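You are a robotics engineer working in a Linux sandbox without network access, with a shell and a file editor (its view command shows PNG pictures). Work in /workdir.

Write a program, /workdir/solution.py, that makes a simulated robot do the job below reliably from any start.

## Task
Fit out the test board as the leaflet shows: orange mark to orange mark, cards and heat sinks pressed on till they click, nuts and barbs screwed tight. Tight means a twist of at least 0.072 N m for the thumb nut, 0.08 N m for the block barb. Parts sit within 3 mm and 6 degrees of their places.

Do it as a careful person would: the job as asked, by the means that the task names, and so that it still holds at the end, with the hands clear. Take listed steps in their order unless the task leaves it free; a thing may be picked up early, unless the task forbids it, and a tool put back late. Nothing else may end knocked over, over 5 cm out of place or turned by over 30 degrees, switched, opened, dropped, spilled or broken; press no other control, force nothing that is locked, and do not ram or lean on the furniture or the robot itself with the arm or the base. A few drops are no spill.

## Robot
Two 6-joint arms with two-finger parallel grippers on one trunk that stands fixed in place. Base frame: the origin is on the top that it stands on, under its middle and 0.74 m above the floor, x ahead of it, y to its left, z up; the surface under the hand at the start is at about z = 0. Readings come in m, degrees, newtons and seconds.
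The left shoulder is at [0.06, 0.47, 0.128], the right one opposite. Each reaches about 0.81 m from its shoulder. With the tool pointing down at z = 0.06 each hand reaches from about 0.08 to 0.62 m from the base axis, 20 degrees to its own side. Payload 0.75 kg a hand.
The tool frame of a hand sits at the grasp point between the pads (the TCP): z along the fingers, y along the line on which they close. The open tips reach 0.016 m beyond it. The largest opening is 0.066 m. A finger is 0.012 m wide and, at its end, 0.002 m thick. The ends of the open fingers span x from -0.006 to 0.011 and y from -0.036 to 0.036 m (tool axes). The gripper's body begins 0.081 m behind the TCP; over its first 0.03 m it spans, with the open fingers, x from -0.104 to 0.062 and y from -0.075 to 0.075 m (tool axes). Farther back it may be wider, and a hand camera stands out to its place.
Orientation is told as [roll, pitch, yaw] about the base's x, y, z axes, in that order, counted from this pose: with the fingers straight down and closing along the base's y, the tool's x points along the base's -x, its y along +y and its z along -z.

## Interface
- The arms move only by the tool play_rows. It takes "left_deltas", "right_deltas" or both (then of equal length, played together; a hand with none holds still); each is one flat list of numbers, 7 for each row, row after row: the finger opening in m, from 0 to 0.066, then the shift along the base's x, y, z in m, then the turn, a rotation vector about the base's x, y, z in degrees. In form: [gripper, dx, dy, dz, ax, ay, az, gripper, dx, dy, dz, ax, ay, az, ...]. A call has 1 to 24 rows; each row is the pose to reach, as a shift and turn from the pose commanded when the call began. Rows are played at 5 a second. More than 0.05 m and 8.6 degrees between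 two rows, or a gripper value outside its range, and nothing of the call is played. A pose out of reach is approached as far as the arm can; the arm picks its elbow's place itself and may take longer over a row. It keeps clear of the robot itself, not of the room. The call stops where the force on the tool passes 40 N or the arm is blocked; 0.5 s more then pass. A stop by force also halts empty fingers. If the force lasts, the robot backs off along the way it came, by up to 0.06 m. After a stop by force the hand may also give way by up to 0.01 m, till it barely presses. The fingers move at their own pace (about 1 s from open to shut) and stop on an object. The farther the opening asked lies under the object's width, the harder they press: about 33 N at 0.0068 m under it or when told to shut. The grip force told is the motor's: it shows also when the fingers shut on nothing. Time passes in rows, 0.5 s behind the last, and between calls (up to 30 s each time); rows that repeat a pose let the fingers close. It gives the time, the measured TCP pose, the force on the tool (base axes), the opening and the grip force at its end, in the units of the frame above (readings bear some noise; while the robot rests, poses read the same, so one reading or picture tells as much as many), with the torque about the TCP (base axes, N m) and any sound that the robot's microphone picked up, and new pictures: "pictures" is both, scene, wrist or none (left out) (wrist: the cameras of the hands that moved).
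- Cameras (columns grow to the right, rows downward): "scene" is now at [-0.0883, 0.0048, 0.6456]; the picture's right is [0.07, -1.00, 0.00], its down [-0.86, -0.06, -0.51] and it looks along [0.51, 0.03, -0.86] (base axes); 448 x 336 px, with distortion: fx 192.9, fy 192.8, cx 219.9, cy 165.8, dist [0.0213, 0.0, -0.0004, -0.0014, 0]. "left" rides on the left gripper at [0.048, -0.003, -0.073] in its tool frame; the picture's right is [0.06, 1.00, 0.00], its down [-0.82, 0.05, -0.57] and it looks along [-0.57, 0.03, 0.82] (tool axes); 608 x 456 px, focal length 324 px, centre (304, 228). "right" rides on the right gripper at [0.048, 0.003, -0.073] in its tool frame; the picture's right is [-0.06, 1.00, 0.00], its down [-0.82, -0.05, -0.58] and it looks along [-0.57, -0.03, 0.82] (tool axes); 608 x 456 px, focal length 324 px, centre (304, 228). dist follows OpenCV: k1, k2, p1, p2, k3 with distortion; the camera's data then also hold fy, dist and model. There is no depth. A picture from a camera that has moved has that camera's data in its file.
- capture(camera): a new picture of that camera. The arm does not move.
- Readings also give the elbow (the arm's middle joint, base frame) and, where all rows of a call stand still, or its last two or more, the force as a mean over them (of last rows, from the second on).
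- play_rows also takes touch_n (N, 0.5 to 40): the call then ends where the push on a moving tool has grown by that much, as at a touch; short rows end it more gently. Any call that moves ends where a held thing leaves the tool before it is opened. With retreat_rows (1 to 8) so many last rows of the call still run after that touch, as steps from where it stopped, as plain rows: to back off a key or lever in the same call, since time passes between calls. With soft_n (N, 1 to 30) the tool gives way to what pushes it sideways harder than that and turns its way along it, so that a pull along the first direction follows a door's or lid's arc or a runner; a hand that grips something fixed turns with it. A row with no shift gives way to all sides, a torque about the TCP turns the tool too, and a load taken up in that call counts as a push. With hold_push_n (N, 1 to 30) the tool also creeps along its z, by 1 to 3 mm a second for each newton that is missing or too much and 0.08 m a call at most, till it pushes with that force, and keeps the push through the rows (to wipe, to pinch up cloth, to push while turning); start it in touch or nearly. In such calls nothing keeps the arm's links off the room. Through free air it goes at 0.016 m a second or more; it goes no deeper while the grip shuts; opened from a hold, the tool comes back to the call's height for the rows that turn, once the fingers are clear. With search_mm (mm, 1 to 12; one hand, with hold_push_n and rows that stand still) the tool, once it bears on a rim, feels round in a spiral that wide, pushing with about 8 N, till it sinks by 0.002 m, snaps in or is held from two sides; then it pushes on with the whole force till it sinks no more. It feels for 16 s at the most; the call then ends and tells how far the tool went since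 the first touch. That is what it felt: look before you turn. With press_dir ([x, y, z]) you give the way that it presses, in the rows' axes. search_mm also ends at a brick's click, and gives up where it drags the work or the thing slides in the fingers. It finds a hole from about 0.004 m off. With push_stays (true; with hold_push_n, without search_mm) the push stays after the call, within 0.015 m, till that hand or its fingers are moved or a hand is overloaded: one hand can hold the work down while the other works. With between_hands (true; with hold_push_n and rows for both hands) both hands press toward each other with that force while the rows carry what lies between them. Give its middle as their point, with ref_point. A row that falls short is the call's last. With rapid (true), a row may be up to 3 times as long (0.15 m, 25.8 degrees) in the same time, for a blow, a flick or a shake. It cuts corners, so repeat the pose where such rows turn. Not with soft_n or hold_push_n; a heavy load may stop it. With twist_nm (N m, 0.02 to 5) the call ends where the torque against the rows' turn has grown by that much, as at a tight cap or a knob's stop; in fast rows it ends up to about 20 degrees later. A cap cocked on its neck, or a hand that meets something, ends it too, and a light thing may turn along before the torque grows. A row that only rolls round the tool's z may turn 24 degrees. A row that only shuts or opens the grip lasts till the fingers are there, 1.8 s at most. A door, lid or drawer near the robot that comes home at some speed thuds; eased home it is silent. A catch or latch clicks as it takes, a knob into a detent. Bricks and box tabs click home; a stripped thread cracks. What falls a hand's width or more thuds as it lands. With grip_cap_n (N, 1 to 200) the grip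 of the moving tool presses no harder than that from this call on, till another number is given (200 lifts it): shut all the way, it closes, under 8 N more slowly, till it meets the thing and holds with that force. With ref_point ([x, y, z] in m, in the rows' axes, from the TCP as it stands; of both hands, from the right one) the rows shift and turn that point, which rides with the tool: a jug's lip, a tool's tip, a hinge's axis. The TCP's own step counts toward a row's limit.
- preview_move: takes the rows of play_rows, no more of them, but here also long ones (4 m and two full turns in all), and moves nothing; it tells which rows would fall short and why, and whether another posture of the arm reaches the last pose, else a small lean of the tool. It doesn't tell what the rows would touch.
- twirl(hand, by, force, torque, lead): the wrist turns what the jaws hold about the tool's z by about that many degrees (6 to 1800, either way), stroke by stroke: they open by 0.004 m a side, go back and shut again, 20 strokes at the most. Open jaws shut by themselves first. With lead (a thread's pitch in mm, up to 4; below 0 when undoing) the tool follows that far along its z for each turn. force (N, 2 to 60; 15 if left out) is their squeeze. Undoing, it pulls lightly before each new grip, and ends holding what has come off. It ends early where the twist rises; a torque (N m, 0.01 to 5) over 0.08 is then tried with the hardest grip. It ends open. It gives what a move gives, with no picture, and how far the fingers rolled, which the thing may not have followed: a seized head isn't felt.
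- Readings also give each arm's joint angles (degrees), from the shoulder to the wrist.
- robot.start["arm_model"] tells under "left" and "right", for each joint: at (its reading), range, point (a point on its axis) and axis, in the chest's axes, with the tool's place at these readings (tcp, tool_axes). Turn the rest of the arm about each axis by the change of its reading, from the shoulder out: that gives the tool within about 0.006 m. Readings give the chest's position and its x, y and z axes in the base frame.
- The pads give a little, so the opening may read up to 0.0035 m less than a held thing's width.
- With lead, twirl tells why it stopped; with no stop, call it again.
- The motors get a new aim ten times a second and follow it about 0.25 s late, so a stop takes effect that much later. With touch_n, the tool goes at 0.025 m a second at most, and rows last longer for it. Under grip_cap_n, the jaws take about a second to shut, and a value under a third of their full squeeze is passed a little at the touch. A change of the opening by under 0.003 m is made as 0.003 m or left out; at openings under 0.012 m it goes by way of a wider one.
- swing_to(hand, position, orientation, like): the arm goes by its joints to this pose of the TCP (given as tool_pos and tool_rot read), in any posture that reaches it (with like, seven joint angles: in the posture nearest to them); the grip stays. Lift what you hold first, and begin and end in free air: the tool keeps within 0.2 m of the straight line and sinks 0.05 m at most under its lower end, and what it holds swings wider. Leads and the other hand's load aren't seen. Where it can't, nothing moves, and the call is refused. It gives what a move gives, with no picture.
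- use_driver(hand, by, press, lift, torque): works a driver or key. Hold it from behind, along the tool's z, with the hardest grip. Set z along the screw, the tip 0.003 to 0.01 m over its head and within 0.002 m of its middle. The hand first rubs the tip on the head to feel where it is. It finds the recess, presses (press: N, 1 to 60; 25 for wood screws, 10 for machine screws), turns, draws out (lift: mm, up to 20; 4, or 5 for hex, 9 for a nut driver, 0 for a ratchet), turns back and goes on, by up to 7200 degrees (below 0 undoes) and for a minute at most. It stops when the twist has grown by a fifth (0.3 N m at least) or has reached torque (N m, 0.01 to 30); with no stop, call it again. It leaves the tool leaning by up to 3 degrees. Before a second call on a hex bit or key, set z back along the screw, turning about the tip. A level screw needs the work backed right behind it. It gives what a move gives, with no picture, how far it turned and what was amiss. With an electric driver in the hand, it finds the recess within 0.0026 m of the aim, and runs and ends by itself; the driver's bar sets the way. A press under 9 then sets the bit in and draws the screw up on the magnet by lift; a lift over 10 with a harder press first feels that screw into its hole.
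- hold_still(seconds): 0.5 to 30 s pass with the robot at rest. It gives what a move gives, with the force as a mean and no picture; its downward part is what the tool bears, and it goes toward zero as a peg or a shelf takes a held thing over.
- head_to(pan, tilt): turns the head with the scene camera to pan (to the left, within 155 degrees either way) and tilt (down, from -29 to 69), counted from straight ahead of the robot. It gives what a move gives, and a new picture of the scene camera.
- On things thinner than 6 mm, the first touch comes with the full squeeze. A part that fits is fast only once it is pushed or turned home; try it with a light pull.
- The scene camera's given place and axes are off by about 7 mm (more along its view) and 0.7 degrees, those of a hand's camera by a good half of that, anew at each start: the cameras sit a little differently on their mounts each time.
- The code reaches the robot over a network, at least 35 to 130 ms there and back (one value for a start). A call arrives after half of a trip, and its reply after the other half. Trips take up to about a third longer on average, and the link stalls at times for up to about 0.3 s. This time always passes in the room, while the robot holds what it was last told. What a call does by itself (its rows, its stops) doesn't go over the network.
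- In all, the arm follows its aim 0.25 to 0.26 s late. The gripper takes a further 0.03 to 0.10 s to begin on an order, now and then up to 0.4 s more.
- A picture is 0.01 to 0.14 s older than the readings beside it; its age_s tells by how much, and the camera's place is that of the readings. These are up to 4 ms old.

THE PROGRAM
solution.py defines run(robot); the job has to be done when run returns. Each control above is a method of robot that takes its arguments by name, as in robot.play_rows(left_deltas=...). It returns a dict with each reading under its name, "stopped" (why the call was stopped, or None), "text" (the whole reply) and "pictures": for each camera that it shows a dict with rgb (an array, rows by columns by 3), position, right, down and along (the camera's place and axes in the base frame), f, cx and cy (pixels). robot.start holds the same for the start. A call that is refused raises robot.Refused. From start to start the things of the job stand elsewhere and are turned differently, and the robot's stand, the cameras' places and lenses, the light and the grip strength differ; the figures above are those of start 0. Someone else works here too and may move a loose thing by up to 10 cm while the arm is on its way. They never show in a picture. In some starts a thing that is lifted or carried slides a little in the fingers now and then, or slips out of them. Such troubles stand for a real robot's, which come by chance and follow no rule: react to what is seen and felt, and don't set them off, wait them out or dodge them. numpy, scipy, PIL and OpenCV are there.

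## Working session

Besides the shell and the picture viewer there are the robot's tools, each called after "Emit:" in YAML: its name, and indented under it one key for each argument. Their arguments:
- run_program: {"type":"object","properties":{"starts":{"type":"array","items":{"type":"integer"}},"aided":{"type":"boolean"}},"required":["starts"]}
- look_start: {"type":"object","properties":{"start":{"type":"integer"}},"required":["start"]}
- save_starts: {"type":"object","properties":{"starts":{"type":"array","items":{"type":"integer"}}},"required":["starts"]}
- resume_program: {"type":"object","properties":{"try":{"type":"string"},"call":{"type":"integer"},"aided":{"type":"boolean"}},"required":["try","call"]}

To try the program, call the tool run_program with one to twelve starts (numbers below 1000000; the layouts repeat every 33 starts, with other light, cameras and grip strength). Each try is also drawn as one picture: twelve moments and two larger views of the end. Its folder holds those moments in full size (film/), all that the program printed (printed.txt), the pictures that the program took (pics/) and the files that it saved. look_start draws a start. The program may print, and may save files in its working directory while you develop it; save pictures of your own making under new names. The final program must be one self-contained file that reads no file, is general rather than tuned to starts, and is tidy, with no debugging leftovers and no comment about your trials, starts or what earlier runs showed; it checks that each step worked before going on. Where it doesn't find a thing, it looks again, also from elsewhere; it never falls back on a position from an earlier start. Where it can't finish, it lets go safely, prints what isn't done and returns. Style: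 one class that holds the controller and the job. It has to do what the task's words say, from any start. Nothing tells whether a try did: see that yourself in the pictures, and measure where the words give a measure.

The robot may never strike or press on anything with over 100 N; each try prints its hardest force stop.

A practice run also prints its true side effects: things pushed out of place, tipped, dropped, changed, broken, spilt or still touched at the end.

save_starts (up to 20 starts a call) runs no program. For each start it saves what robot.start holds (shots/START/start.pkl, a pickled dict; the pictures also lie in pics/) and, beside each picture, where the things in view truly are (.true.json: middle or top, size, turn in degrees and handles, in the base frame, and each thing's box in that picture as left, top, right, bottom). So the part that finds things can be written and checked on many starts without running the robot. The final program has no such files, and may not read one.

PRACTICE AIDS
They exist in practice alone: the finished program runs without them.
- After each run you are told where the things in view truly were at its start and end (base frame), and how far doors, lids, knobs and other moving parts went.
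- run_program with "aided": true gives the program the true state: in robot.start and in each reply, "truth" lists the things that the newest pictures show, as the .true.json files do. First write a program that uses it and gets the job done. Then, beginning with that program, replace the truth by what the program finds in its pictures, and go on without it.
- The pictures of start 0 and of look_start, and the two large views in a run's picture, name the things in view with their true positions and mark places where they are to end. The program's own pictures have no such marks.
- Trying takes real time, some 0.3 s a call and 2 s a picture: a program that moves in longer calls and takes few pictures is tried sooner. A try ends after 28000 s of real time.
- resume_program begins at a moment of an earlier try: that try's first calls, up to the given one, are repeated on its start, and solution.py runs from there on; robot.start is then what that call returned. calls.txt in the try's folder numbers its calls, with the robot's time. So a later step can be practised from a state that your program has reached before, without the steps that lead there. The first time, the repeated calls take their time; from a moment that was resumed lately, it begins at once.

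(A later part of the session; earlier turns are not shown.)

```bash
cd /workdir; python3 -c "
import json,collections
for n in range(33):
    al={}
    for c in ['scene','left','right']:
        t=json.load(open(f'shots/{n}/pics/000_{c}.true.json'))
        for th in t['things']:
            al[(th['name'],tuple(th['centre']))]=th
    s=''
    for nm in ['thumb nut','mounting spring','block barb']:
        s+=nm[:5]+': '+' '.join(f'({th[\"centre\"][0]:.2f},{th[\"centre\"][1]:.2f},{th[\"centre\"][2]:.3f} t{th[\"tilt\"]})' for k,th in al.items() if k[0]==nm)+' '
    print(n,s)
"
cat > solution.py <<'EOF'
import numpy as np, os, sys, time
from scipy.spatial.transform import Rotation as Rot
def run(robot):
    print(os.getcwd(), os.listdir('.'), sys.version, os.cpu_count())
    print([a for a in dir(robot) if not a.startswith('_')])
    for t in robot.start.get('truth',[]): print(t)
    r=robot.play_rows(left_deltas=[0.066,0,0,0,0,0,0]*2,pictures='none')
    print(r['text']); print(r.keys())
    def look(hand,pos,rot):
        r=robot.swing_to(hand=hand,position=pos,orientation=rot)
        print(r['text'])
        r=robot.capture(camera=hand)
        print(r['text'])
    look('right',[0.25,-0.3,0.25],[0,0,0])
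    for z,x in [(0.25,0.55),(0.18,0.51),(0.11,0.46)]:
        for y in [0.19,0.09,-0.01]:
            try: look('left',[x,y,z],[0,-10,0])
            except robot.Refused as e: print('refused',e)
EOF
```

```text
0 thumb: (0.19,0.05,0.008 t90) (0.14,-0.10,0.008 t0) (0.07,-0.31,0.008 t0) (0.07,-0.23,0.008 t0) mount: (0.43,-0.15,0.009 t0) block: (0.32,-0.27,0.014 t90) (0.56,-0.18,0.010 t90) 
1 thumb: (0.48,-0.07,0.008 t90) (0.17,-0.12,0.008 t0) (0.21,-0.10,0.013 t0) (0.04,-0.14,0.008 t0) mount: (0.33,-0.24,0.013 t0) (0.46,-0.14,0.009 t0) block: (0.14,-0.05,0.010 t90) (0.38,-0.14,0.010 t90) 
2 thumb: (0.27,-0.20,0.012 t0) (0.48,0.17,0.008 t0) (0.15,-0.02,0.008 t0) (0.20,-0.28,0.008 t0) mount: (0.39,-0.09,0.009 t0) (0.49,-0.01,0.009 t0) block: (0.16,0.03,0.010 t90) (0.47,-0.06,0.010 t90) 
3 thumb: (0.09,-0.07,0.008 t0) (0.42,-0.18,0.008 t0) (0.14,-0.34,0.008 t0) (0.04,-0.17,0.008 t0) mount: (0.37,-0.20,0.009 t0) (0.34,-0.12,0.006 t90) block: (0.04,-0.13,0.010 t90) (0.07,0.07,0.010 t90) 
4 thumb: (0.16,-0.10,0.008 t0) (0.14,0.03,0.008 t0) (0.48,-0.07,0.008 t0) mount:  block: (0.42,-0.13,0.010 t90) (0.27,-0.31,0.014 t90) 
5 thumb: (0.47,0.14,0.008 t0) (0.35,-0.24,0.012 t0) (0.17,-0.21,0.008 t0) (0.08,-0.30,0.008 t0) mount: (0.30,-0.37,0.013 t0) (0.16,-0.29,0.009 t0) block: (0.45,-0.23,0.010 t90) (0.12,-0.19,0.010 t90) 
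6 thumb: (0.35,-0.13,0.008 t90) (0.47,0.07,0.008 t0) (0.12,-0.04,0.008 t0) (0.18,-0.23,0.008 t0) mount: (0.20,-0.14,0.009 t0) (0.16,-0.27,0.009 t0) (0.17,-0.05,0.009 t0) (0.20,-0.31,0.009 t0) block: (0.42,-0.15,0.010 t90) (0.36,-0.19,0.010 t87) 
7 thumb: (0.06,-0.05,0.008 t0) (0.13,-0.26,0.008 t0) (0.04,-0.19,0.008 t0) (0.23,-0.11,0.013 t0) mount: (0.03,-0.34,0.009 t0) (0.29,-0.14,0.009 t0) block: (0.38,-0.13,0.010 t90) (0.09,-0.11,0.010 t90) 
8 thumb: (0.36,-0.09,0.008 t0) (0.08,-0.06,0.008 t0) (0.30,-0.09,0.008 t0) (0.30,-0.23,0.012 t0) mount: (0.43,0.02,0.009 t0) (0.41,-0.07,0.009 t0) block: (0.10,-0.14,0.010 t90) (0.07,0.06,0.010 t90) 
9 thumb: (0.22,-0.34,0.012 t0) (0.02,-0.29,0.008 t0) (0.13,-0.12,0.008 t0) (0.42,-0.08,0.008 t0) mount: (0.35,-0.19,0.009 t0) (0.33,-0.15,0.014 t0) (0.10,-0.22,0.009 t0) block: (0.45,-0.37,0.010 t90) (0.26,-0.32,0.014 t90) 
10 thumb: (0.16,0.00,0.008 t0) (0.48,0.20,0.008 t0) (0.32,-0.19,0.012 t0) (0.13,-0.18,0.008 t0) mount: (0.29,-0.27,0.013 t0) block: (0.14,0.08,0.010 t90) (0.10,-0.00,0.010 t90) 
11 thumb: (0.40,-0.28,0.008 t0) (0.26,-0.26,0.012 t0) (0.34,-0.23,0.012 t0) mount:  block: (0.48,-0.33,0.010 t90) (0.37,-0.12,0.012 t114) 
12 thumb: (0.17,-0.12,0.008 t0) (0.49,-0.31,0.008 t0) (0.13,0.06,0.008 t0) (0.31,-0.13,0.008 t0) mount: (0.38,-0.31,0.009 t0) (0.07,-0.20,0.009 t0) (0.15,-0.15,0.009 t0) (0.46,-0.05,0.014 t0) block: (0.16,-0.06,0.010 t90) (0.17,-0.31,0.010 t90) 
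13 thumb: (0.47,-0.14,0.008 t0) (0.39,-0.13,0.008 t0) (0.32,-0.19,0.012 t0) (0.18,0.02,0.008 t0) mount: (0.11,-0.08,0.009 t0) (0.11,-0.04,0.009 t0) (0.16,-0.29,0.009 t0) (0.33,-0.14,0.009 t0) block: (0.15,-0.05,0.010 t90) (0.49,-0.08,0.010 t90) 
14 thumb: (0.13,-0.11,0.008 t0) (0.04,-0.21,0.008 t0) (0.33,-0.12,0.008 t0) (0.29,-0.27,0.012 t0) mount: (0.07,-0.04,0.009 t0) (0.06,-0.12,0.009 t0) (0.48,-0.13,0.009 t0) block: (0.41,-0.14,0.010 t90) (0.18,-0.33,0.010 t90) 
15 thumb: (0.44,-0.21,0.008 t0) (0.39,-0.26,0.008 t0) (0.33,-0.28,0.012 t0) (0.38,-0.13,0.008 t90) mount: (0.40,-0.18,0.009 t0) (0.06,-0.25,0.009 t0) (0.12,-0.37,0.009 t0) block: (0.03,-0.10,0.010 t90) (0.13,-0.23,0.010 t90) 
16 thumb: (0.06,-0.16,0.008 t0) (0.12,0.02,0.008 t0) (0.13,-0.05,0.008 t0) (0.14,-0.30,0.008 t0) mount: (0.09,-0.20,0.009 t0) (0.30,-0.34,0.006 t90) (0.44,-0.14,0.009 t0) (0.48,-0.17,0.009 t0) block: (0.40,-0.17,0.010 t90) (0.35,-0.32,0.014 t90) 
17 thumb: (0.24,-0.11,0.013 t0) (0.33,-0.32,0.012 t0) (0.43,-0.12,0.008 t0) (0.14,-0.08,0.008 t0) mount: (0.09,-0.30,0.009 t0) (0.47,-0.01,0.009 t0) (0.42,-0.21,0.009 t0) (0.33,-0.25,0.013 t0) block: (0.31,-0.17,0.014 t90) (0.37,-0.13,0.014 t0) 
18 thumb: (0.15,0.07,0.008 t0) (0.16,0.01,0.008 t0) (0.48,-0.30,0.008 t0) (0.18,-0.05,0.008 t0) mount: (0.39,-0.07,0.009 t0) block: (0.14,-0.04,0.010 t90) (0.08,-0.19,0.010 t90) 
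19 thumb: (0.16,-0.22,0.008 t0) (0.13,0.03,0.008 t0) (0.18,-0.16,0.008 t0) (0.40,-0.17,0.008 t0) mount: (0.48,-0.14,0.009 t0) (0.48,-0.20,0.009 t0) block: (0.14,-0.34,0.010 t90) (0.10,-0.15,0.010 t90) 
20 thumb: (0.17,-0.01,0.008 t0) (0.08,-0.16,0.008 t0) (0.32,-0.14,0.008 t0) (0.20,-0.14,0.008 t0) mount: (0.08,0.03,0.009 t0) (0.29,-0.22,0.013 t0) (0.16,-0.29,0.009 t0) (0.45,-0.14,0.009 t0) block: (0.09,-0.07,0.010 t90) (0.40,-0.17,0.010 t90) 
21 thumb: (0.13,-0.27,0.008 t0) (0.13,0.04,0.008 t0) (0.37,-0.14,0.008 t0) (0.26,-0.27,0.012 t0) mount: (0.50,0.06,0.009 t0) (0.38,-0.10,0.014 t0) block: (0.15,-0.01,0.010 t90) (0.42,-0.17,0.010 t90) 
22 thumb: (0.12,0.15,0.008 t0) (0.16,-0.08,0.008 t0) (0.41,-0.07,0.008 t90) (0.43,-0.26,0.008 t0) mount: (0.48,0.08,0.009 t0) (0.37,-0.08,0.009 t0) (0.01,-0.18,0.009 t0) (0.33,-0.14,0.013 t0) block: (0.37,-0.27,0.010 t88) (0.10,-0.10,0.010 t90) 
23 thumb: (0.34,0.07,0.008 t0) (0.16,0.09,0.008 t0) (0.45,0.02,0.008 t0) mount: (0.49,0.17,0.009 t0) block: (0.40,-0.04,0.010 t90) (0.15,0.02,0.010 t90) 
24 thumb: (0.45,0.21,0.008 t0) (0.10,0.15,0.008 t0) (0.02,-0.11,0.008 t0) (0.43,-0.02,0.008 t0) mount: (0.13,-0.25,0.009 t0) (0.21,-0.21,0.013 t0) block: (0.10,-0.03,0.010 t90) (0.35,-0.12,0.010 t90) 
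25 thumb: (0.15,0.09,0.008 t0) (0.41,-0.07,0.008 t0) (0.26,-0.16,0.012 t0) (0.51,-0.01,0.008 t0) mount: (0.46,0.08,0.014 t0) (0.30,-0.01,0.014 t0) block: (0.17,0.17,0.010 t90) (0.16,-0.18,0.010 t90) 
26 thumb: (0.45,0.04,0.008 t0) (0.20,-0.05,0.008 t90) (0.16,0.20,0.008 t0) (0.19,0.11,0.008 t90) mount:  block: (0.36,0.08,0.013 t118) (0.15,-0.05,0.010 t90) 
27 thumb: (0.11,0.00,0.008 t0) (0.06,-0.07,0.008 t0) (0.41,-0.11,0.013 t0) (0.09,-0.16,0.008 t0) mount: (0.22,-0.31,0.013 t0) (0.31,-0.27,0.013 t0) (0.33,-0.17,0.009 t0) block: (0.24,-0.17,0.010 t90) (0.13,-0.25,0.010 t90) 
28 thumb: (0.10,0.01,0.008 t0) (0.38,-0.28,0.008 t0) (0.40,-0.36,0.008 t0) (0.45,-0.18,0.008 t0) mount: (0.33,-0.18,0.006 t90) (0.50,-0.29,0.009 t0) block: (0.39,-0.20,0.010 t90) (0.46,-0.37,0.010 t90) 
29 thumb: (0.43,0.05,0.008 t0) (0.20,-0.23,0.012 t0) (0.42,-0.01,0.008 t0) (0.27,-0.07,0.008 t0) mount: (0.40,-0.09,0.009 t0) (0.36,-0.08,0.006 t90) (0.23,-0.07,0.009 t0) (0.09,0.01,0.009 t0) block: (0.09,-0.15,0.010 t90) (0.09,-0.09,0.010 t90) 
30 thumb: (0.12,0.07,0.008 t0) (0.09,-0.20,0.008 t0) (0.14,-0.38,0.008 t0) (0.15,-0.16,0.008 t0) mount: (0.35,-0.30,0.009 t0) block: (0.11,-0.29,0.010 t90) (0.01,-0.29,0.010 t90) 
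31 thumb: (0.13,-0.21,0.008 t0) (0.45,0.06,0.008 t0) (0.12,0.09,0.008 t0) (0.09,-0.18,0.008 t0) mount: (0.15,-0.07,0.006 t90) (0.24,-0.17,0.006 t90) (0.06,-0.25,0.009 t0) (0.09,-0.09,0.009 t0) block: (0.08,-0.29,0.010 t90) (0.44,-0.16,0.010 t90) 
32 thumb: (0.16,-0.20,0.008 t0) (0.48,0.07,0.008 t0) (0.14,-0.03,0.008 t0) (0.06,-0.08,0.008 t0) mount: (0.19,-0.38,0.009 t0) (0.29,-0.19,0.013 t0) (0.34,-0.25,0.013 t0) (0.18,-0.10,0.009 t0) block: (0.48,-0.02,0.010 t90) (0.20,-0.14,0.010 t90) 
```

Emit:
run_program:
  starts: [0]
  aided: true

```text
start 0: the program ran to its end; ended at 8 s after 15 calls; force stops 0; side effects: none; picture: runs/004_start0/film.png
truly, at the start (base frame, m): processor middle [0.243, -0.183, 0.016], turned 0.0 degrees; water block middle [0.416, -0.236, 0.014], turned -174.0 degrees; mounting spring middle [0.43, -0.151, 0.009], turned -143.0 degrees; narrow heat sink middle [0.298, 0.428, 0.007], turned 167.0 degrees; long heat sink middle [0.055, 0.15, 0.007], turned 35.0 degrees; square heat sink middle [0.487, 0.466, 0.008], turned -48.0 degrees; thumb nut middle [0.193, 0.047, 0.008], turned 87.0 degrees; thumb nut middle [0.136, -0.098, 0.008], turned 3.0 degrees; thumb nut middle [0.068, -0.311, 0.008], turned -9.0 degrees; thumb nut middle [0.069, -0.225, 0.008], turned 89.0 degrees; block barb middle [0.317, -0.274, 0.014], turned -47.0 degrees; block barb middle [0.564, -0.176, 0.01], turned 1.0 degrees; memory stick middle [0.295, 0.308, 0.022], turned -90.0 degrees; memory stick middle [0.295, 0.276, 0.022], turned -90.0 degrees; memory stick middle [0.295, 0.244, 0.022], turned 90.0 degrees; memory stick middle [0.295, 0.212, 0.022], turned -90.0 degrees
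truly, at the end (base frame, m): processor middle [0.243, -0.183, 0.016], turned 0.0 degrees; water block middle [0.416, -0.236, 0.014], turned -174.0 degrees; narrow heat sink middle [0.298, 0.428, 0.007], turned 167.0 degrees; long heat sink middle [0.055, 0.15, 0.007], turned 35.0 degrees; thumb nut middle [0.193, 0.047, 0.008], turned 87.0 degrees; thumb nut middle [0.136, -0.098, 0.008], turned 3.0 degrees; thumb nut middle [0.068, -0.311, 0.008], turned -9.0 degrees; thumb nut middle [0.069, -0.225, 0.008], turned 89.0 degrees; block barb middle [0.317, -0.274, 0.014], turned -47.0 degrees; block barb middle [0.564, -0.176, 0.01], turned 1.0 degrees; memory stick middle [0.295, 0.308, 0.022], turned -90.0 degrees; memory stick middle [0.295, 0.276, 0.022], turned -90.0 degrees; memory stick middle [0.295, 0.244, 0.022], turned 90.0 degrees; memory stick middle [0.295, 0.212, 0.022], turned -90.0 degrees; graphics card middle [0.499, 0.262, 0.008], turned -87.0 degrees; leaflet middle [0.624, 0.075, 0.133], turned -90.0 degrees
0, 0.0, 0.0], [0.0, 1.0, 0.0], [0.0, 0.0, 1.0]]
head pan, tilt: [3.8, 59.1]
taken
refused it found no way there; nothing moved
refused it found no way there; nothing moved
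refused it found no way there; nothing moved
t: 4.7
left_tool_pos: [0.5058, 0.1908, 0.1711]
left_tool_rot: [0.7, -8.4, 0.1]
left_force: [-6.2, 3.8, -1.4]
left_ft_torque: [0.05, 0.17, 0.01]
left_grip_width: 0.066
left_gripper_force: 0.1
left_joint angles: [34.1, 30.4, 0.0, 57.3, -5.3, 85.8, 34.2]
left_elbow: [0.228, 0.356, 0.357]
right_tool_pos: [0.2498, -0.2979, 0.2455]
right_tool_rot: [-0.6, 0.9, 0.0]
right_force: [2.6, 3.1, 1.7]
right_ft_torque: [-0.01, 0.12, -0.05]
right_grip_width: 0.066
right_gripper_force: 0.0
right_joint angles: [42.0, -18.7, 0.0, 106.0, 0.2, 93.8, 42.0]
right_elbow: [0.0309, -0.4969, 0.4309]
chest position: [-0.0002, 0.0, 0.1281]
chest axes: [[1.0, 0.0, 0.0], [0.0, 1.0, 0.0], [0.0, 0.0, 1.0]]
head pan, tilt: [3.8, 59.1]
taken
refused it found no way there; nothing moved
refused it found no way there; nothing moved
t: 6.1
left_tool_pos: [0.4589, 0.1912, 0.0943]
left_tool_rot: [1.1, -8.0, 0.1]
left_force: [5.7, -5.3, -0.5]
left_ft_torque: [0.03, 0.12, 0.05]
left_grip_width: 0.066
left_gripper_force: 0.1
left_joint angles: [37.3, 24.5, 0.0, 81.8, -6.2, 68.2, 39.4]
left_elbow: [0.2019, 0.3621, 0.3759]
right_tool_pos: [0.2498, -0.298, 0.2454]
right_tool_rot: [-0.6, 0.9, -0.1]
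right_force: [3.1, 1.9, 2.1]
right_ft_torque: [-0.03, 0.12, -0.01]
right_grip_width: 0.066
right_gripper_force: 0.2
right_joint angles: [42.0, -18.7, 0.0, 106.1, 0.2, 93.8, 42.0]
right_elbow: [0.03, -0.4971, 0.4309]
chest position: [-0.0002, 0.0, 0.1281]
chest axes: [[1.0, 0.0, 0.0], [0.0, 1.0, 0.0], [0.0, 0.0, 1.0]]
head pan, tilt: [3.8, 59.1]
taken
t: 7.4
left_tool_pos: [0.4569, 0.0914, 0.1006]
left_tool_rot: [0.7, -9.0, -0.4]
left_force: [-5.5, 5.5, -1.6]
left_ft_torque: [-0.15, -0.05, 0.0]
left_grip_width: 0.066
left_gripper_force: 0.0
left_joint angles: [46.2, 37.4, 0.0, 58.7, -7.1, 78.2, 46.9]
left_elbow: [0.219, 0.3041, 0.33]
right_tool_pos: [0.2498, -0.2983, 0.2452]
right_tool_rot: [-0.6, 0.9, -0.1]
right_force: [3.6, 2.8, 2.2]
right_ft_torque: [-0.04, 0.1, 0.03]
right_grip_width: 0.066
right_gripper_force: 0.1
right_joint angles: [42.0, -18.7, 0.0, 106.1, 0.2, 93.8, 42.0]
right_elbow: [0.03, -0.4971, 0.4309]
chest position: [-0.0002, 0.0, 0.1281]
chest axes: [[1.0, 0.0, 0.0], [0.0, 1.0, 0.0], [0.0, 0.0, 1.0]]
head pan, tilt: [3.8, 59.1]
taken
refused it found no way there; nothing moved
```

```bash
cd /workdir; ls -R runs/004_start0; head -50 runs/004_start0/printed.txt | cut -c1-400; cat runs/004_start0/calls.txt
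```

```text
runs/004_start0:
calls.txt
film
film.png
pics
printed.txt
solution.py

runs/004_start0/film:
00_0s.png
01_0s.png
02_0s.png
03_6s.png
04_6s.png
05_6s.png
06_6s.png
07_6s.png
08_6s.png
09_8s.png
10_8s.png
11_8s.png

runs/004_start0/pics:
000_left.json
000_left.png
000_right.json
000_right.png
000_scene.json
000_scene.png
003_right.json
003_right.png
008_left.json
008_left.png
013_left.json
013_left.png
015_left.json
015_left.png
/workdir/runs/004_start0 ['.link', 'solution.py', 'printed.txt', 'pics'] 3.13.15 (main, Aug  5 2026, 12:25:43) [GCC 15.3.0] 2
['Refused', 'start']
{'name': 'processor', 'centre': [0.243, -0.183, 0.016], 'size': [0.038, 0.045, 0.004], 'yaw': 0.0, 'tilt': 0, 'foot_top_z': [0.014, 0.018]}
{'name': 'water block', 'centre': [0.416, -0.236, 0.014], 'size': [0.094, 0.102, 0.028], 'yaw': -174.0, 'tilt': 0, 'foot_top_z': [0.0, 0.028]}
{'name': 'mounting spring', 'centre': [0.43, -0.151, 0.009], 'size': [0.012, 0.012, 0.018], 'yaw': -143.0, 'tilt': 0, 'foot_top_z': [0.0, 0.018]}
{'name': 'narrow heat sink', 'centre': [0.298, 0.428, 0.007], 'size': [0.069, 0.014, 0.02], 'yaw': 167.0, 'tilt': 90, 'foot_top_z': [0.0, 0.014]}
{'name': 'long heat sink', 'centre': [0.055, 0.15, 0.007], 'size': [0.091, 0.022, 0.013], 'yaw': 35.0, 'tilt': 0, 'foot_top_z': [0.0, 0.013]}
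{'name': 'square heat sink', 'centre': [0.487, 0.466, 0.008], 'size': [0.053, 0.032, 0.015], 'yaw': -48.0, 'tilt': 0, 'foot_top_z': [0.0, 0.015]}
{'name': 'thumb nut', 'centre': [0.193, 0.047, 0.008], 'size': [0.018, 0.018, 0.016], 'yaw': 87.0, 'tilt': 90, 'foot_top_z': [-0.003, 0.02]}
{'name': 'thumb nut', 'centre': [0.136, -0.098, 0.008], 'size': [0.018, 0.018, 0.016], 'yaw': 3.0, 'tilt': 0, 'foot_top_z': [0.0, 0.016]}
{'name': 'thumb nut', 'centre': [0.068, -0.311, 0.008], 'size': [0.018, 0.018, 0.016], 'yaw': -9.0, 'tilt': 0, 'foot_top_z': [0.0, 0.016]}
{'name': 'thumb nut', 'centre': [0.069, -0.225, 0.008], 'size': [0.018, 0.018, 0.016], 'yaw': 89.0, 'tilt': 0, 'foot_top_z': [0.0, 0.016]}
{'name': 'block barb', 'centre': [0.317, -0.274, 0.014], 'size': [0.02, 0.02, 0.029], 'yaw': -47.0, 'tilt': 90, 'foot_top_z': [0.004, 0.024]}
{'name': 'block barb', 'centre': [0.564, -0.176, 0.01], 'size': [0.02, 0.02, 0.029], 'yaw': 1.0, 'tilt': 90, 'foot_top_z': [0.0, 0.02]}
{'name': 'memory stick', 'centre': [0.295, 0.308, 0.022], 'size': [0.007, 0.133, 0.036], 'yaw': -90.0, 'tilt': 0, 'foot_top_z': [0.004, 0.04]}
{'name': 'memory stick', 'centre': [0.295, 0.276, 0.022], 'size': [0.007, 0.133, 0.036], 'yaw': -90.0, 'tilt': 0, 'foot_top_z': [0.004, 0.04]}
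{'name': 'memory stick', 'centre': [0.295, 0.244, 0.022], 'size': [0.007, 0.133, 0.036], 'yaw': 90.0, 'tilt': 0, 'foot_top_z': [0.004, 0.04]}
{'name': 'memory stick', 'centre': [0.295, 0.212, 0.022], 'size': [0.007, 0.133, 0.036], 'yaw': -90.0, 'tilt': 0, 'foot_top_z': [0.004, 0.04]}
t: 1.0
left_tool_pos: [0.3167, 0.2737, 0.2978]
left_tool_rot: [0.6, 0.7, 0.0]
left_force: [-1.9, 0.3, -1.2]
left_mean force: [-1.18, 1.13, -1.64]
left_ft_torque: [-0.05, -0.12, 0.0]
left_grip_width: 0.066
left_gripper_force: 0.1
left_joint angles: [37.4, -4.9, 0.0, 82.3, 0.0, 103.5, 37.4]
left_elbow: [0.0868, 0.4501, 0.4318]
right_tool_pos: [0.3485, -0.0532, 0.2294]
right_tool_rot: [-0.7, 0.7, 0.3]
right_force: [3.4, 4.3, 3.4]
right_mean force: [2.94, 4.27, 2.61]
right_ft_torque: [-0.11, 0.1, 0.01]
right_grip_width: 0.066
right_gripper_force: 0.0
right_joint angles: [55.2, 36.4, 0.0, 35.2, 0.2, 109.4, 54.9]
right_elbow: [0.189, -0.2841, 0.3341]
left joints allow a turn about the tool's z of: [210.0, -130.0]
chest position: [-0.0002, 0.0, 0.1281]
chest axes: [[1.0, 0.0, 0.0], [0.0, 1.0, 0.0], [0.0, 0.0, 1.0]]
head pan, tilt: [3.8, 59.1]
dict_keys(['stopped', 'text', 't', 'left_tool_pos', 'left_tool_rot', 'left_force', 'left_mean force', 'left_ft_torque', 'left_grip_width', 'left_gripper_force', 'left_joint angles', 'left_elbow', 'right_tool_pos', 'right_tool_rot', 'right_force', 'right_mean force', 'right_ft_torque', 'right_grip_width', 'right_gripper_force', 'right_joint angles', 'right_elbow', "left joints allow a turn about th
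t: 3.1
left_tool_pos: [0.3167, 0.2736, 0.298]
left_tool_rot: [0.6, 0.7, 0.0]
left_force: [-1.3, 1.1, -1.3]
left_ft_torque: [-0.08, -0.1, -0.02]
left_grip_width: 0.066
left_gripper_force: 0.0
left_joint angles: [37.4, -4.9, 0.0, 82.3, 0.0, 103.5, 37.4]
1 1.0 s play_rows
2 3.1 s swing_to
3 3.1 s capture
4 4.7 s swing_to
5 4.8 s capture
6 6.1 s swing_to
7 6.2 s capture
8 7.4 s swing_to
9 7.5 s capture
```

View /workdir/runs/004_start0/film.png

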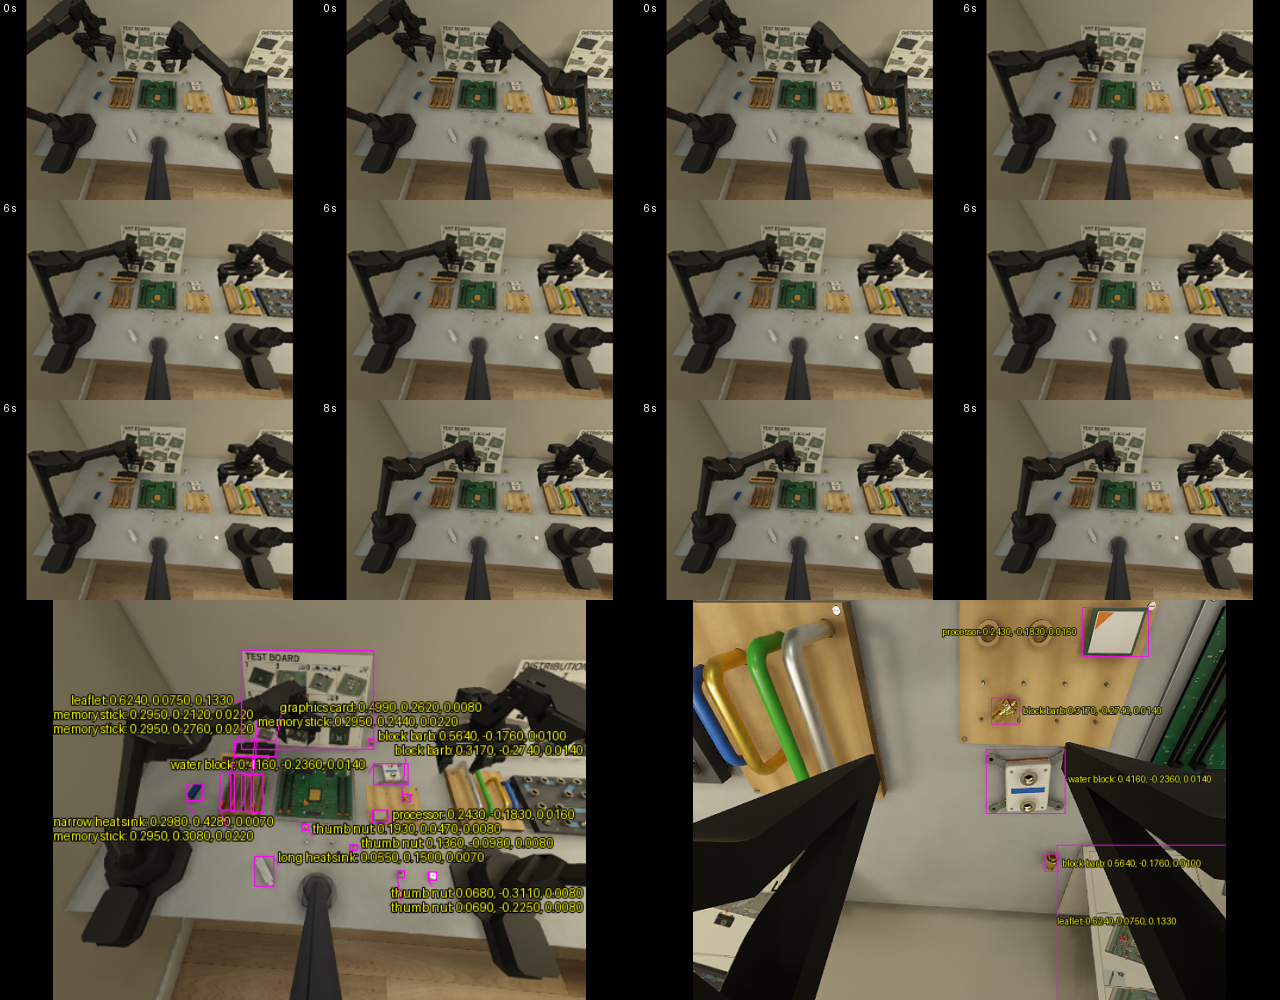

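```bash
cd /workdir; python3 -c "
import cv2, numpy as np
ims=[cv2.imread(f'runs/004_start0/pics/{n}_left.png')[::-1,::-1] for n in ['008','013','015']]
cv2.imwrite('v/a.png',np.hstack([cv2.resize(i[:330,130:480],None,fx=1.7,fy=1.7,interpolation=cv2.INTER_CUBIC) for i in ims]))
"
```

```text
(no output)
```

View /workdir/v/a.png

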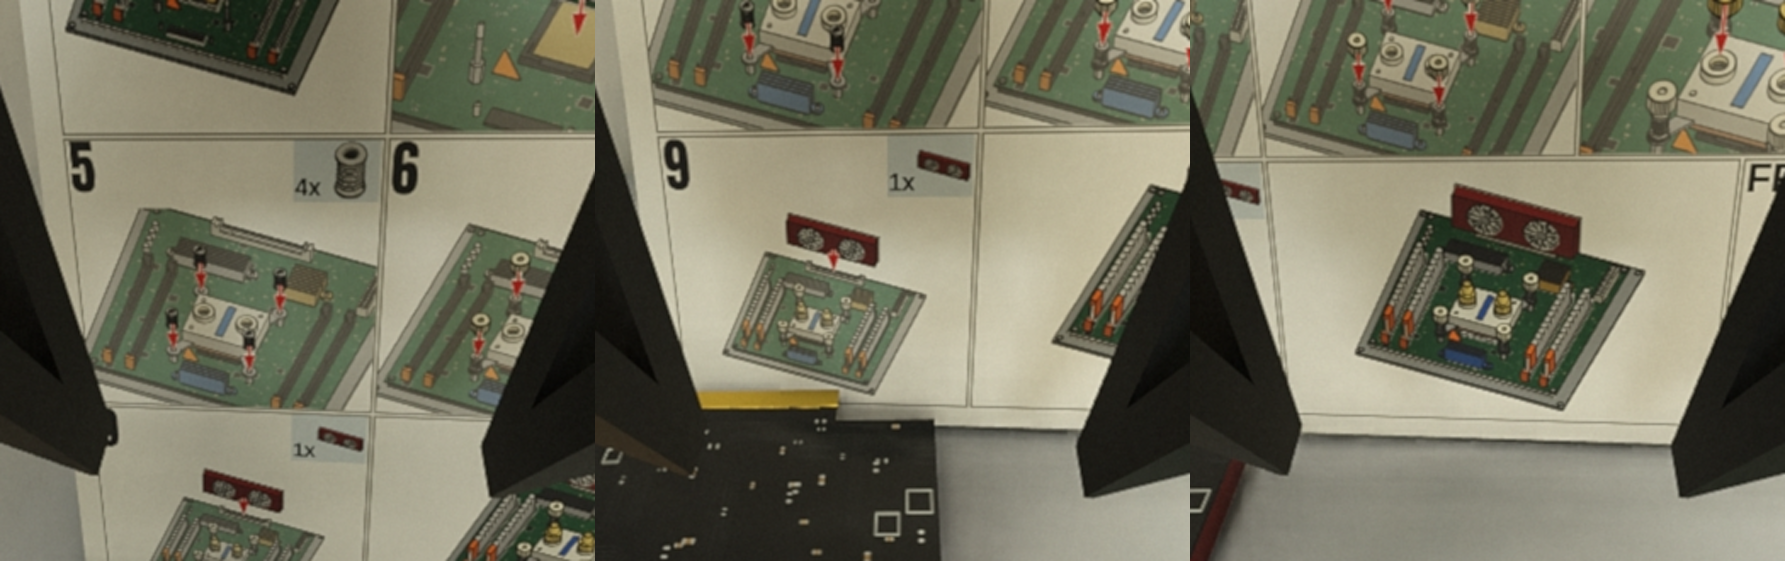

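```bash
mkdir -p /workdir/dev; cd /workdir; cat > dev/lib0.py <<'EOF'
import numpy as np, time, json, pickle
from scipy.spatial.transform import Rotation as Rot
R0=np.diag([-1.,1,-1])
def rpy2R(rpy): return Rot.from_euler('xyz',rpy,degrees=True).as_matrix()@R0
def R2rpy(R): return Rot.from_matrix(R@R0.T).as_euler('xyz',degrees=True)
def rv(v): return Rot.from_rotvec(v,degrees=True).as_matrix()
def logR(R): return Rot.from_matrix(R).as_rotvec(degrees=True)
class Bot:
    def __init__(s,robot):
        s.r=robot; s.last=robot.start; s.grip={h:robot.start[h+'_grip_width'] for h in('left','right')}
        s.cmd={h:s.pose(h) for h in ('left','right')}; s.n=0; s.log=[]
    def pose(s,h): return np.array(s.last[h+'_tool_pos']),rpy2R(s.last[h+'_tool_rot'])
    def call(s,name,**k):
        t=time.time(); r=getattr(s.r,name)(**k); s.n+=1
        if 'left_tool_pos' in r: s.last=r
        s.log.append((s.n,name,k,{a:b for a,b in r.items() if a!='pictures'},time.time()-t))
        return r
    def show(s,h,tag=''):
        r=s.last; p,R=s.pose(h)
        print(s.n,tag,'t',r['t'],h,r[h+'_tool_pos'],r[h+'_tool_rot'],'err',np.round((p-s.cmd[h][0])*1000,1),'F',r[h+'_force'],'T',r[h+'_ft_torque'],'w',r[h+'_grip_width'],r[h+'_gripper_force'],'q',r[h+'_joint angles'],r['stopped'],'%.2fs'%s.log[-1][-1])
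    def move(s,h,p,R=None,grip=None,step=0.045,hold=0,**k):
        p=np.array(p,float)
        if R is None: R=s.cmd[h][1]
        elif np.shape(R)==(3,): R=rpy2R(R)
        if grip is not None: s.grip[h]=grip
        while True:
            p0,Rc=s.cmd[h]; d=p-p0; w=logR(R@Rc.T)
            n=max(1,int(np.ceil(max(np.linalg.norm(d)/step,np.linalg.norm(w)/8))))
            m=min(n,24-hold); rows=[]
            for i in list(range(1,m+1))+[m]*hold: rows+=[s.grip[h],*(d*i/n),*(w*i/n)]
            k.setdefault('pictures','none')
            r=s.call('play_rows',**{h+'_deltas':[float(x) for x in rows]},**k)
            if r['stopped']:
                s.cmd[h]=s.pose(h); print('STOP',r['stopped']); return r
            s.cmd[h]=(p0+d*m/n,rv(w*m/n)@Rc)
            if m==n: return r
    def swing(s,h,p,R,**k):
        if np.shape(R)==(3,): R=rpy2R(R)
        r=s.call('swing_to',hand=h,position=[float(x) for x in p],orientation=[float(x) for x in R2rpy(R)],**k)
        s.cmd[h]=(np.array(p,float),R); return r
    def pic(s,h):
        r=s.call('capture',camera=h); return r['pictures'][h]
    def save(s): pickle.dump(s.log,open('log.pkl','wb'))
EOF
cat > solution.py <<'EOF'
import sys; sys.path.insert(0,'/workdir/dev')
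from lib0 import *
def run(robot):
    b=Bot(robot)
    b.move('right',[0.25,-0.3,0.25],[0,0,0]); b.show('right')
    for z,x in [(0.25,0.56),(0.19,0.52),(0.13,0.48)]:
        for y in ([0.2,0.11,0.03,-0.05] if z!=0.19 else [-0.05,0.03,0.11,0.2]):
            b.move('left',[x,y,z+0.03],[0,-35,0]); b.show('left'); b.pic('left')
    b.move('left',[0.30,0.05,0.16],[0,20,0]); b.show('left'); b.pic('left')
    b.move('left',[0.30,0.05,0.10],[0,20,0]); b.show('left'); b.pic('left')
    b.move('left',[0.22,0.05,0.08],[0,0,0]); b.show('left'); b.pic('left')
    b.move('left',[0.29,0.05,0.06],[0,0,0]); b.show('left'); b.pic('left')
    b.move('left',[0.36,0.05,0.06],[0,0,0]); b.show('left'); b.pic('left')
    b.save()
EOF
```

```text
(no output)
```

Emit:
run_program:
  starts: [0]
  aided: true

```text
start 0: the program ran to its end; ended at 22 s after 35 calls; force stops 0; side effects: none; picture: runs/005_start0/film.png
truly, at the start (base frame, m): processor middle [0.243, -0.183, 0.016], turned 0.0 degrees; water block middle [0.416, -0.236, 0.014], turned -174.0 degrees; mounting spring middle [0.43, -0.151, 0.009], turned -143.0 degrees; narrow heat sink middle [0.298, 0.428, 0.007], turned 167.0 degrees; long heat sink middle [0.055, 0.15, 0.007], turned 35.0 degrees; square heat sink middle [0.487, 0.466, 0.008], turned -48.0 degrees; thumb nut middle [0.193, 0.047, 0.008], turned 87.0 degrees; thumb nut middle [0.136, -0.098, 0.008], turned 3.0 degrees; thumb nut middle [0.068, -0.311, 0.008], turned -9.0 degrees; thumb nut middle [0.069, -0.225, 0.008], turned 89.0 degrees; block barb middle [0.317, -0.274, 0.014], turned -47.0 degrees; block barb middle [0.564, -0.176, 0.01], turned 1.0 degrees; memory stick middle [0.295, 0.308, 0.022], turned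 -90.0 degrees; memory stick middle [0.295, 0.276, 0.022], turned -90.0 degrees; memory stick middle [0.295, 0.244, 0.022], turned 90.0 degrees; memory stick middle [0.295, 0.212, 0.022], turned -90.0 degrees
truly, at the end (base frame, m): processor middle [0.243, -0.183, 0.016], turned 0.0 degrees; water block middle [0.416, -0.236, 0.014], turned -174.0 degrees; narrow heat sink middle [0.298, 0.428, 0.007], turned 167.0 degrees; long heat sink middle [0.055, 0.15, 0.007], turned 35.0 degrees; square heat sink middle [0.487, 0.466, 0.008], turned -48.0 degrees; thumb nut middle [0.193, 0.047, 0.008], turned 87.0 degrees; thumb nut middle [0.136, -0.098, 0.008], turned 3.0 degrees; thumb nut middle [0.068, -0.311, 0.008], turned -9.0 degrees; thumb nut middle [0.069, -0.225, 0.008], turned 89.0 degrees; block barb middle [0.317, -0.274, 0.014], turned -47.0 degrees; block barb middle [0.564, -0.176, 0.01], turned 1.0 degrees; memory stick middle [0.295, 0.308, 0.022], turned -90.0 degrees; memory stick middle [0.295, 0.276, 0.022], turned -90.0 degrees; memory stick middle [0.295, 0.244, 0.022], turned 90.0 degrees; memory stick middle [0.295, 0.212, 0.022], turned -90.0 degrees; graphics card middle [0.499, 0.262, 0.008], turned -87.0 degrees
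e 1.09s
10  t 7.7 left [0.5198, 0.1153, 0.2009] [1.2, -33.7, -1.0] err [ -0.2 165.3 -19.1] F [7.5, -7.7, 1.0] T [0.05, 0.1, 0.05] w 0.066 0.2 q [45.6, 29.4, 0.0, 59.3, -25.7, 68.9, 49.5] None 1.21s
12  t 8.7 left [0.5206, 0.1962, 0.2071] [0.8, -34.1, -0.3] err [  0.6 166.2 -12.9] F [6.3, -4.5, 1.5] T [0.09, 0.01, 0.07] w 0.066 0.0 q [38.3, 17.2, 0.0, 77.4, -24.2, 60.1, 45.7] None 1.49s
14  t 9.7 left [0.519, 0.2768, 0.2094] [0.4, -34.1, -0.2] err [ -1.  166.8 -10.6] F [5.8, -4.0, 0.3] T [0.06, 0.06, 0.04] w 0.066 0.0 q [29.2, 8.0, 0.0, 90.0, -20.2, 53.4, 37.0] None 1.38s
16  t 10.9 left [0.5197, 0.3665, 0.2125] [0.0, -34.0, -0.2] err [ -0.3 166.5  -7.5] F [6.9, -2.3, 2.0] T [0.11, 0.08, 0.03] w 0.066 0.1 q [16.5, 1.4, 0.0, 97.9, -12.1, 48.5, 21.6] None 1.30s
18  t 11.9 left [0.4777, 0.3682, 0.1526] [-0.2, -34.0, 0.0] err [ -2.3 168.2  -7.4] F [5.3, -2.2, -0.3] T [0.01, 0.06, 0.06] w 0.066 0.1 q [18.2, -2.9, 0.0, 114.9, -16.6, 36.5, 28.7] None 1.44s
20  t 13.1 left [0.4745, 0.2809, 0.1539] [-0.3, -34.6, -0.3] err [ -5.5 170.9  -6.1] F [-3.9, 2.5, -0.5] T [-0.15, -0.03, -0.02] w 0.066 0.1 q [31.9, 2.9, 0.0, 107.9, -26.1, 41.8, 46.9] None 1.02s
22  t 14.2 left [0.4749, 0.1982, 0.1538] [-0.1, -34.6, -0.6] err [ -5.1 168.2  -6.2] F [-3.1, 3.2, -1.5] T [-0.08, -0.04, -0.05] w 0.066 0.1 q [41.9, 11.7, 0.0, 96.0, -29.7, 48.9, 56.4] None 1.32s
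24  t 15.2 left [0.473, 0.1186, 0.1518] [0.2, -34.6, -0.8] err [ -7.  168.6  -8.2] F [-3.3, 4.7, -0.5] T [-0.12, -0.04, -0.05] w 0.066 0.0 q [49.5, 22.2, 0.0, 80.7, -30.7, 56.9, 61.2] None 1.13s
26  t 17.2 left [0.3, 0.214, 0.1522] [0.5, 19.7, 0.5] err [  0.  164.   -7.8] F [3.5, -3.3, 0.2] T [-0.04, -0.16, 0.03] w 0.066 0.0 q [39.9, 9.8, 0.0, 94.4, 12.3, 91.4, 38.9] None 2.16s
28  t 18.2 left [0.2962, 0.2168, 0.1013] [-0.2, 19.2, 0.1] err [ -3.8 166.8   1.3] F [0.1, 0.2, 1.4] T [0.09, 0.08, -0.02] w 0.066 0.0 q [39.9, 11.6, 0.0, 102.0, 12.5, 81.5, 36.4] None 1.29s
30  t 19.4 left [0.2188, 0.2178, 0.0759] [0.2, 0.2, 0.0] err [ -1.2 167.8  -4.1] F [2.3, -3.4, -0.2] T [0.06, 0.09, -0.02] w 0.066 0.0 q [57.8, -3.3, 0.0, 124.5, 0.1, 59.1, 57.7] None 1.65s
32  t 20.4 left [0.2828, 0.2214, 0.0587] [0.2, -0.1, -0.1] err [ -7.2 171.4  -1.3] F [-2.6, 2.7, 0.4] T [0.1, 0.17, 0.0] w 0.066 0.1 q [48.2, 4.6, 0.0, 118.6, -0.2, 57.0, 48.2] None 1.11s
34  t 21.5 left [0.353, 0.2196, 0.0567] [0.0, -0.3, -0.2] err [ -7.  169.6  -3.3] F [-4.1, 2.8, -0.2] T [-0.08, -0.1, -0.01] w 0.066 0.0 q [40.6, 13.0, 0.0, 107.1, -0.1, 59.7, 40.4] None 1.07s
```

```bash
cd /workdir; head -8 runs/005_start0/printed.txt | cut -c1-300; python3 -c "
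import pickle
L=pickle.load(open('runs/005_start0/log.pkl','rb'))
print(L[1][3]['text']); print(L[1][2]); print([round(l[-1],2) for l in L])
"
```

```text
1  t 1.8 right [0.2505, -0.2956, 0.258] [0.6, -0.3, -0.1] err [0.5 4.4 8. ] F [2.2, 1.4, 1.8] T [0.14, -0.05, -0.01] w 0.066 0.1 q [42.3, -19.2, 0.0, 104.1, 0.3, 94.5, 42.3] None 1.85s
2  t 3.5 left [0.5546, 0.2005, 0.2741] [0.1, -34.0, -0.5] err [-5.4  0.5 -5.9] F [-6.1, 3.4, -2.3] T [0.03, 0.16, 0.06] w 0.066 0.0 q [35.1, 23.5, 0.0, 55.0, -19.4, 73.5, 35.4] None 1.51s
4  t 4.8 left [0.5575, 0.1185, 0.2761] [-0.3, -34.9, -0.6] err [-2.5  8.5 -3.9] F [-3.2, 3.5, -1.6] T [-0.12, -0.03, -0.05] w 0.066 0.0 q [42.4, 45.3, 0.0, 16.1, -22.2, 90.8, 35.8] None 1.68s
6  t 5.6 left [0.5604, 0.1164, 0.26] [1.0, -33.7, -1.0] err [  0.4  86.4 -20. ] F [1.5, -2.3, -1.8] T [0.03, 0.13, 0.04] w 0.066 0.1 q [42.4, 48.6, 0.0, 12.5, -22.3, 92.7, 35.3] None 0.84s
8  t 6.4 left [0.5609, 0.116, 0.2588] [1.0, -33.7, -0.9] err [  0.9 166.  -21.2] F [1.8, -1.8, -2.7] T [0.04, 0.14, 0.03] w 0.066 0.0 q [42.4, 49.1, 0.0, 11.8, -22.4, 93.0, 35.3] None 1.09s
10  t 7.7 left [0.5198, 0.1153, 0.2009] [1.2, -33.7, -1.0] err [ -0.2 165.3 -19.1] F [7.5, -7.7, 1.0] T [0.05, 0.1, 0.05] w 0.066 0.2 q [45.6, 29.4, 0.0, 59.3, -25.7, 68.9, 49.5] None 1.21s
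12  t 8.7 left [0.5206, 0.1962, 0.2071] [0.8, -34.1, -0.3] err [  0.6 166.2 -12.9] F [6.3, -4.5, 1.5] T [0.09, 0.01, 0.07] w 0.066 0.0 q [38.3, 17.2, 0.0, 77.4, -24.2, 60.1, 45.7] None 1.49s
14  t 9.7 left [0.519, 0.2768, 0.2094] [0.4, -34.1, -0.2] err [ -1.  166.8 -10.6] F [5.8, -4.0, 0.3] T [0.06, 0.06, 0.04] w 0.066 0.0 q [29.2, 8.0, 0.0, 90.0, -20.2, 53.4, 37.0] None 1.38s
t: 3.5
left_tool_pos: [0.5546, 0.2005, 0.2741]
left_tool_rot: [0.1, -34.0, -0.5]
left_force: [-6.1, 3.4, -2.3]
left_ft_torque: [0.03, 0.16, 0.06]
left_grip_width: 0.066
left_gripper_force: 0.0
left_joint angles: [35.1, 23.5, 0.0, 55.0, -19.4, 73.5, 35.4]
left_elbow: [0.202, 0.3701, 0.3802]
right_tool_pos: [0.2497, -0.2966, 0.257]
right_tool_rot: [0.5, -0.2, 0.0]
right_force: [2.9, 2.7, 1.2]
right_ft_torque: [0.08, -0.05, -0.02]
right_grip_width: 0.066
right_gripper_force: 0.1
right_joint angles: [42.2, -19.4, 0.0, 104.4, 0.3, 94.5, 42.3]
right_elbow: [0.028, -0.499, 0.431]
left joints allow a turn about the tool's z of: [210.0, -140.0]
chest position: [-0.0002, 0.0, 0.1281]
chest axes: [[1.0, 0.0, 0.0], [0.0, 1.0, 0.0], [0.0, 0.0, 1.0]]
head pan, tilt: [3.8, 59.1]
{'left_deltas': [0.066, 0.04053333333333334, -0.012266666666666667, -0.002966666666666664, -0.09708194980834263, -5.933278403827857, -0.030051883524838337, 0.066, 0.08106666666666668, -0.024533333333333334, -0.005933333333333328, -0.19416389961668526, -11.866556807655714, -0.060103767049676675, 0.066, 0.1216, -0.0368, -0.008899999999999991, -0.2912458494250279, -17.799835211483572, -0.09015565057451501, 0.066, 0.16213333333333335, -0.04906666666666667, -0.011866666666666656, -0.3883277992333705, -23.733113615311428, -0.12020753409935335, 0.066, 0.2026666666666667, -0.06133333333333333, -0.014833333333333318, -0.48540974904171313, -29.666392019139284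, -0.15025941762419168, 0.066, 0.2432, -0.0736, -0.017799999999999983, -0.5824916988500558, -35.599670422967144, -0.18031130114903002], 'pictures': 'none'}
[1.85, 1.51, 0.81, 1.68, 0.81, 0.84, 0.98, 1.09, 0.8, 1.21, 0.77, 1.49, 0.84, 1.38, 0.8, 1.3, 1.13, 1.44, 0.85, 1.02, 0.88, 1.32, 0.9, 1.13, 0.89, 2.16, 1.41, 1.29, 0.9, 1.65, 0.89, 1.11, 0.92, 1.07, 0.92]
```

```bash
cd /workdir; ls runs/005_start0/pics/*.png | xargs -n1 basename | tr '\n' ' '; cat > dev/sheet.py <<'EOF'
import sys,cv2,numpy as np,glob
# usage: sheet.py out cols scale flip crop(x0,y0,x1,y1|-) files...
out,cols,sc,flip,crop=sys.argv[1],int(sys.argv[2]),float(sys.argv[3]),int(sys.argv[4]),sys.argv[5]
ims=[]
for f in sys.argv[6:]:
    i=cv2.imread(f)
    if crop!='-':
        x0,y0,x1,y1=map(int,crop.split(',')); i=i[y0:y1,x0:x1]
    if flip: i=i[::-1,::-1]
    i=cv2.resize(i,None,fx=sc,fy=sc,interpolation=cv2.INTER_CUBIC if sc>1 else cv2.INTER_AREA)
    cv2.putText(i,f.split('/')[-1][:-4],(3,14),0,0.45,(0,255,255),1); ims.append(i)
H=max(i.shape[0] for i in ims);W=max(i.shape[1] for i in ims)
ims=[np.pad(i,((0,H-i.shape[0]),(0,W-i.shape[1]),(0,0))) for i in ims]
while len(ims)%cols: ims.append(np.zeros_like(ims[0]))
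cv2.imwrite(out,np.vstack([np.hstack(ims[k:k+cols]) for k in range(0,len(ims),cols)]))
EOF
P=runs/005_start0/pics; python3 dev/sheet.py v/a.png 2 1.4 1 - $P/003_left.png $P/005_left.png $P/011_left.png $P/025_left.png
```

```text
000_left.png 000_right.png 000_scene.png 003_left.png 005_left.png 008_left.png 010_left.png 012_left.png 014_left.png 016_left.png 019_left.png 021_left.png 023_left.png 025_left.png 027_left.png 030_left.png 032_left.png 034_left.png 036_left.png 038_left.png [ WARN:0@0.066] global loadsave.cpp:275 findDecoder imread_('runs/005_start0/pics/011_left.png'): can't open/read file: check file path/integrity
Traceback (most recent call last):
  File "/workdir/dev/sheet.py", line 9, in <module>
    if flip: i=i[::-1,::-1]
               ~^^^^^^^^^^^
TypeError: 'NoneType' object is not subscriptable
```

View /workdir/v/a.png

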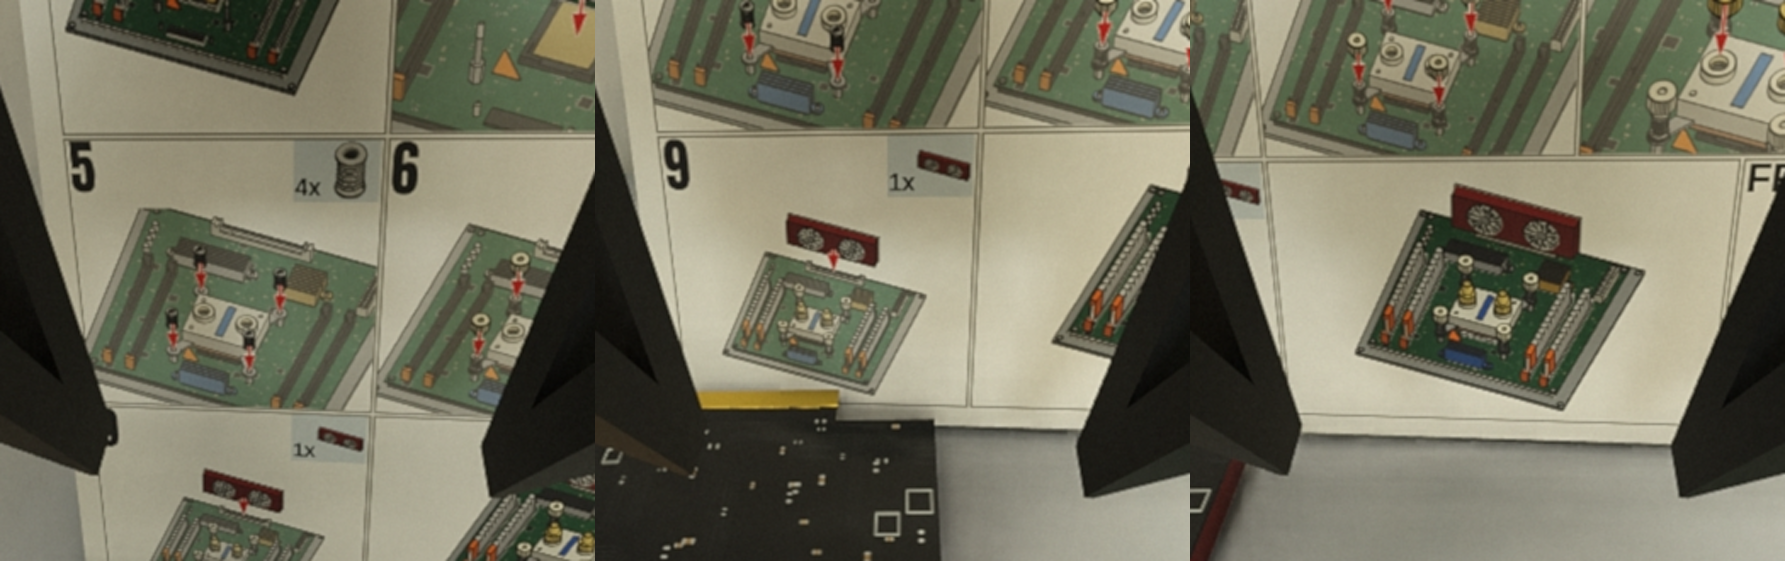

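```bash
cd /workdir; P=runs/005_start0/pics; python3 dev/sheet.py v/a.png 2 1.4 1 - $P/003_left.png $P/005_left.png $P/012_left.png $P/027_left.png
```

```text
(no output)
```

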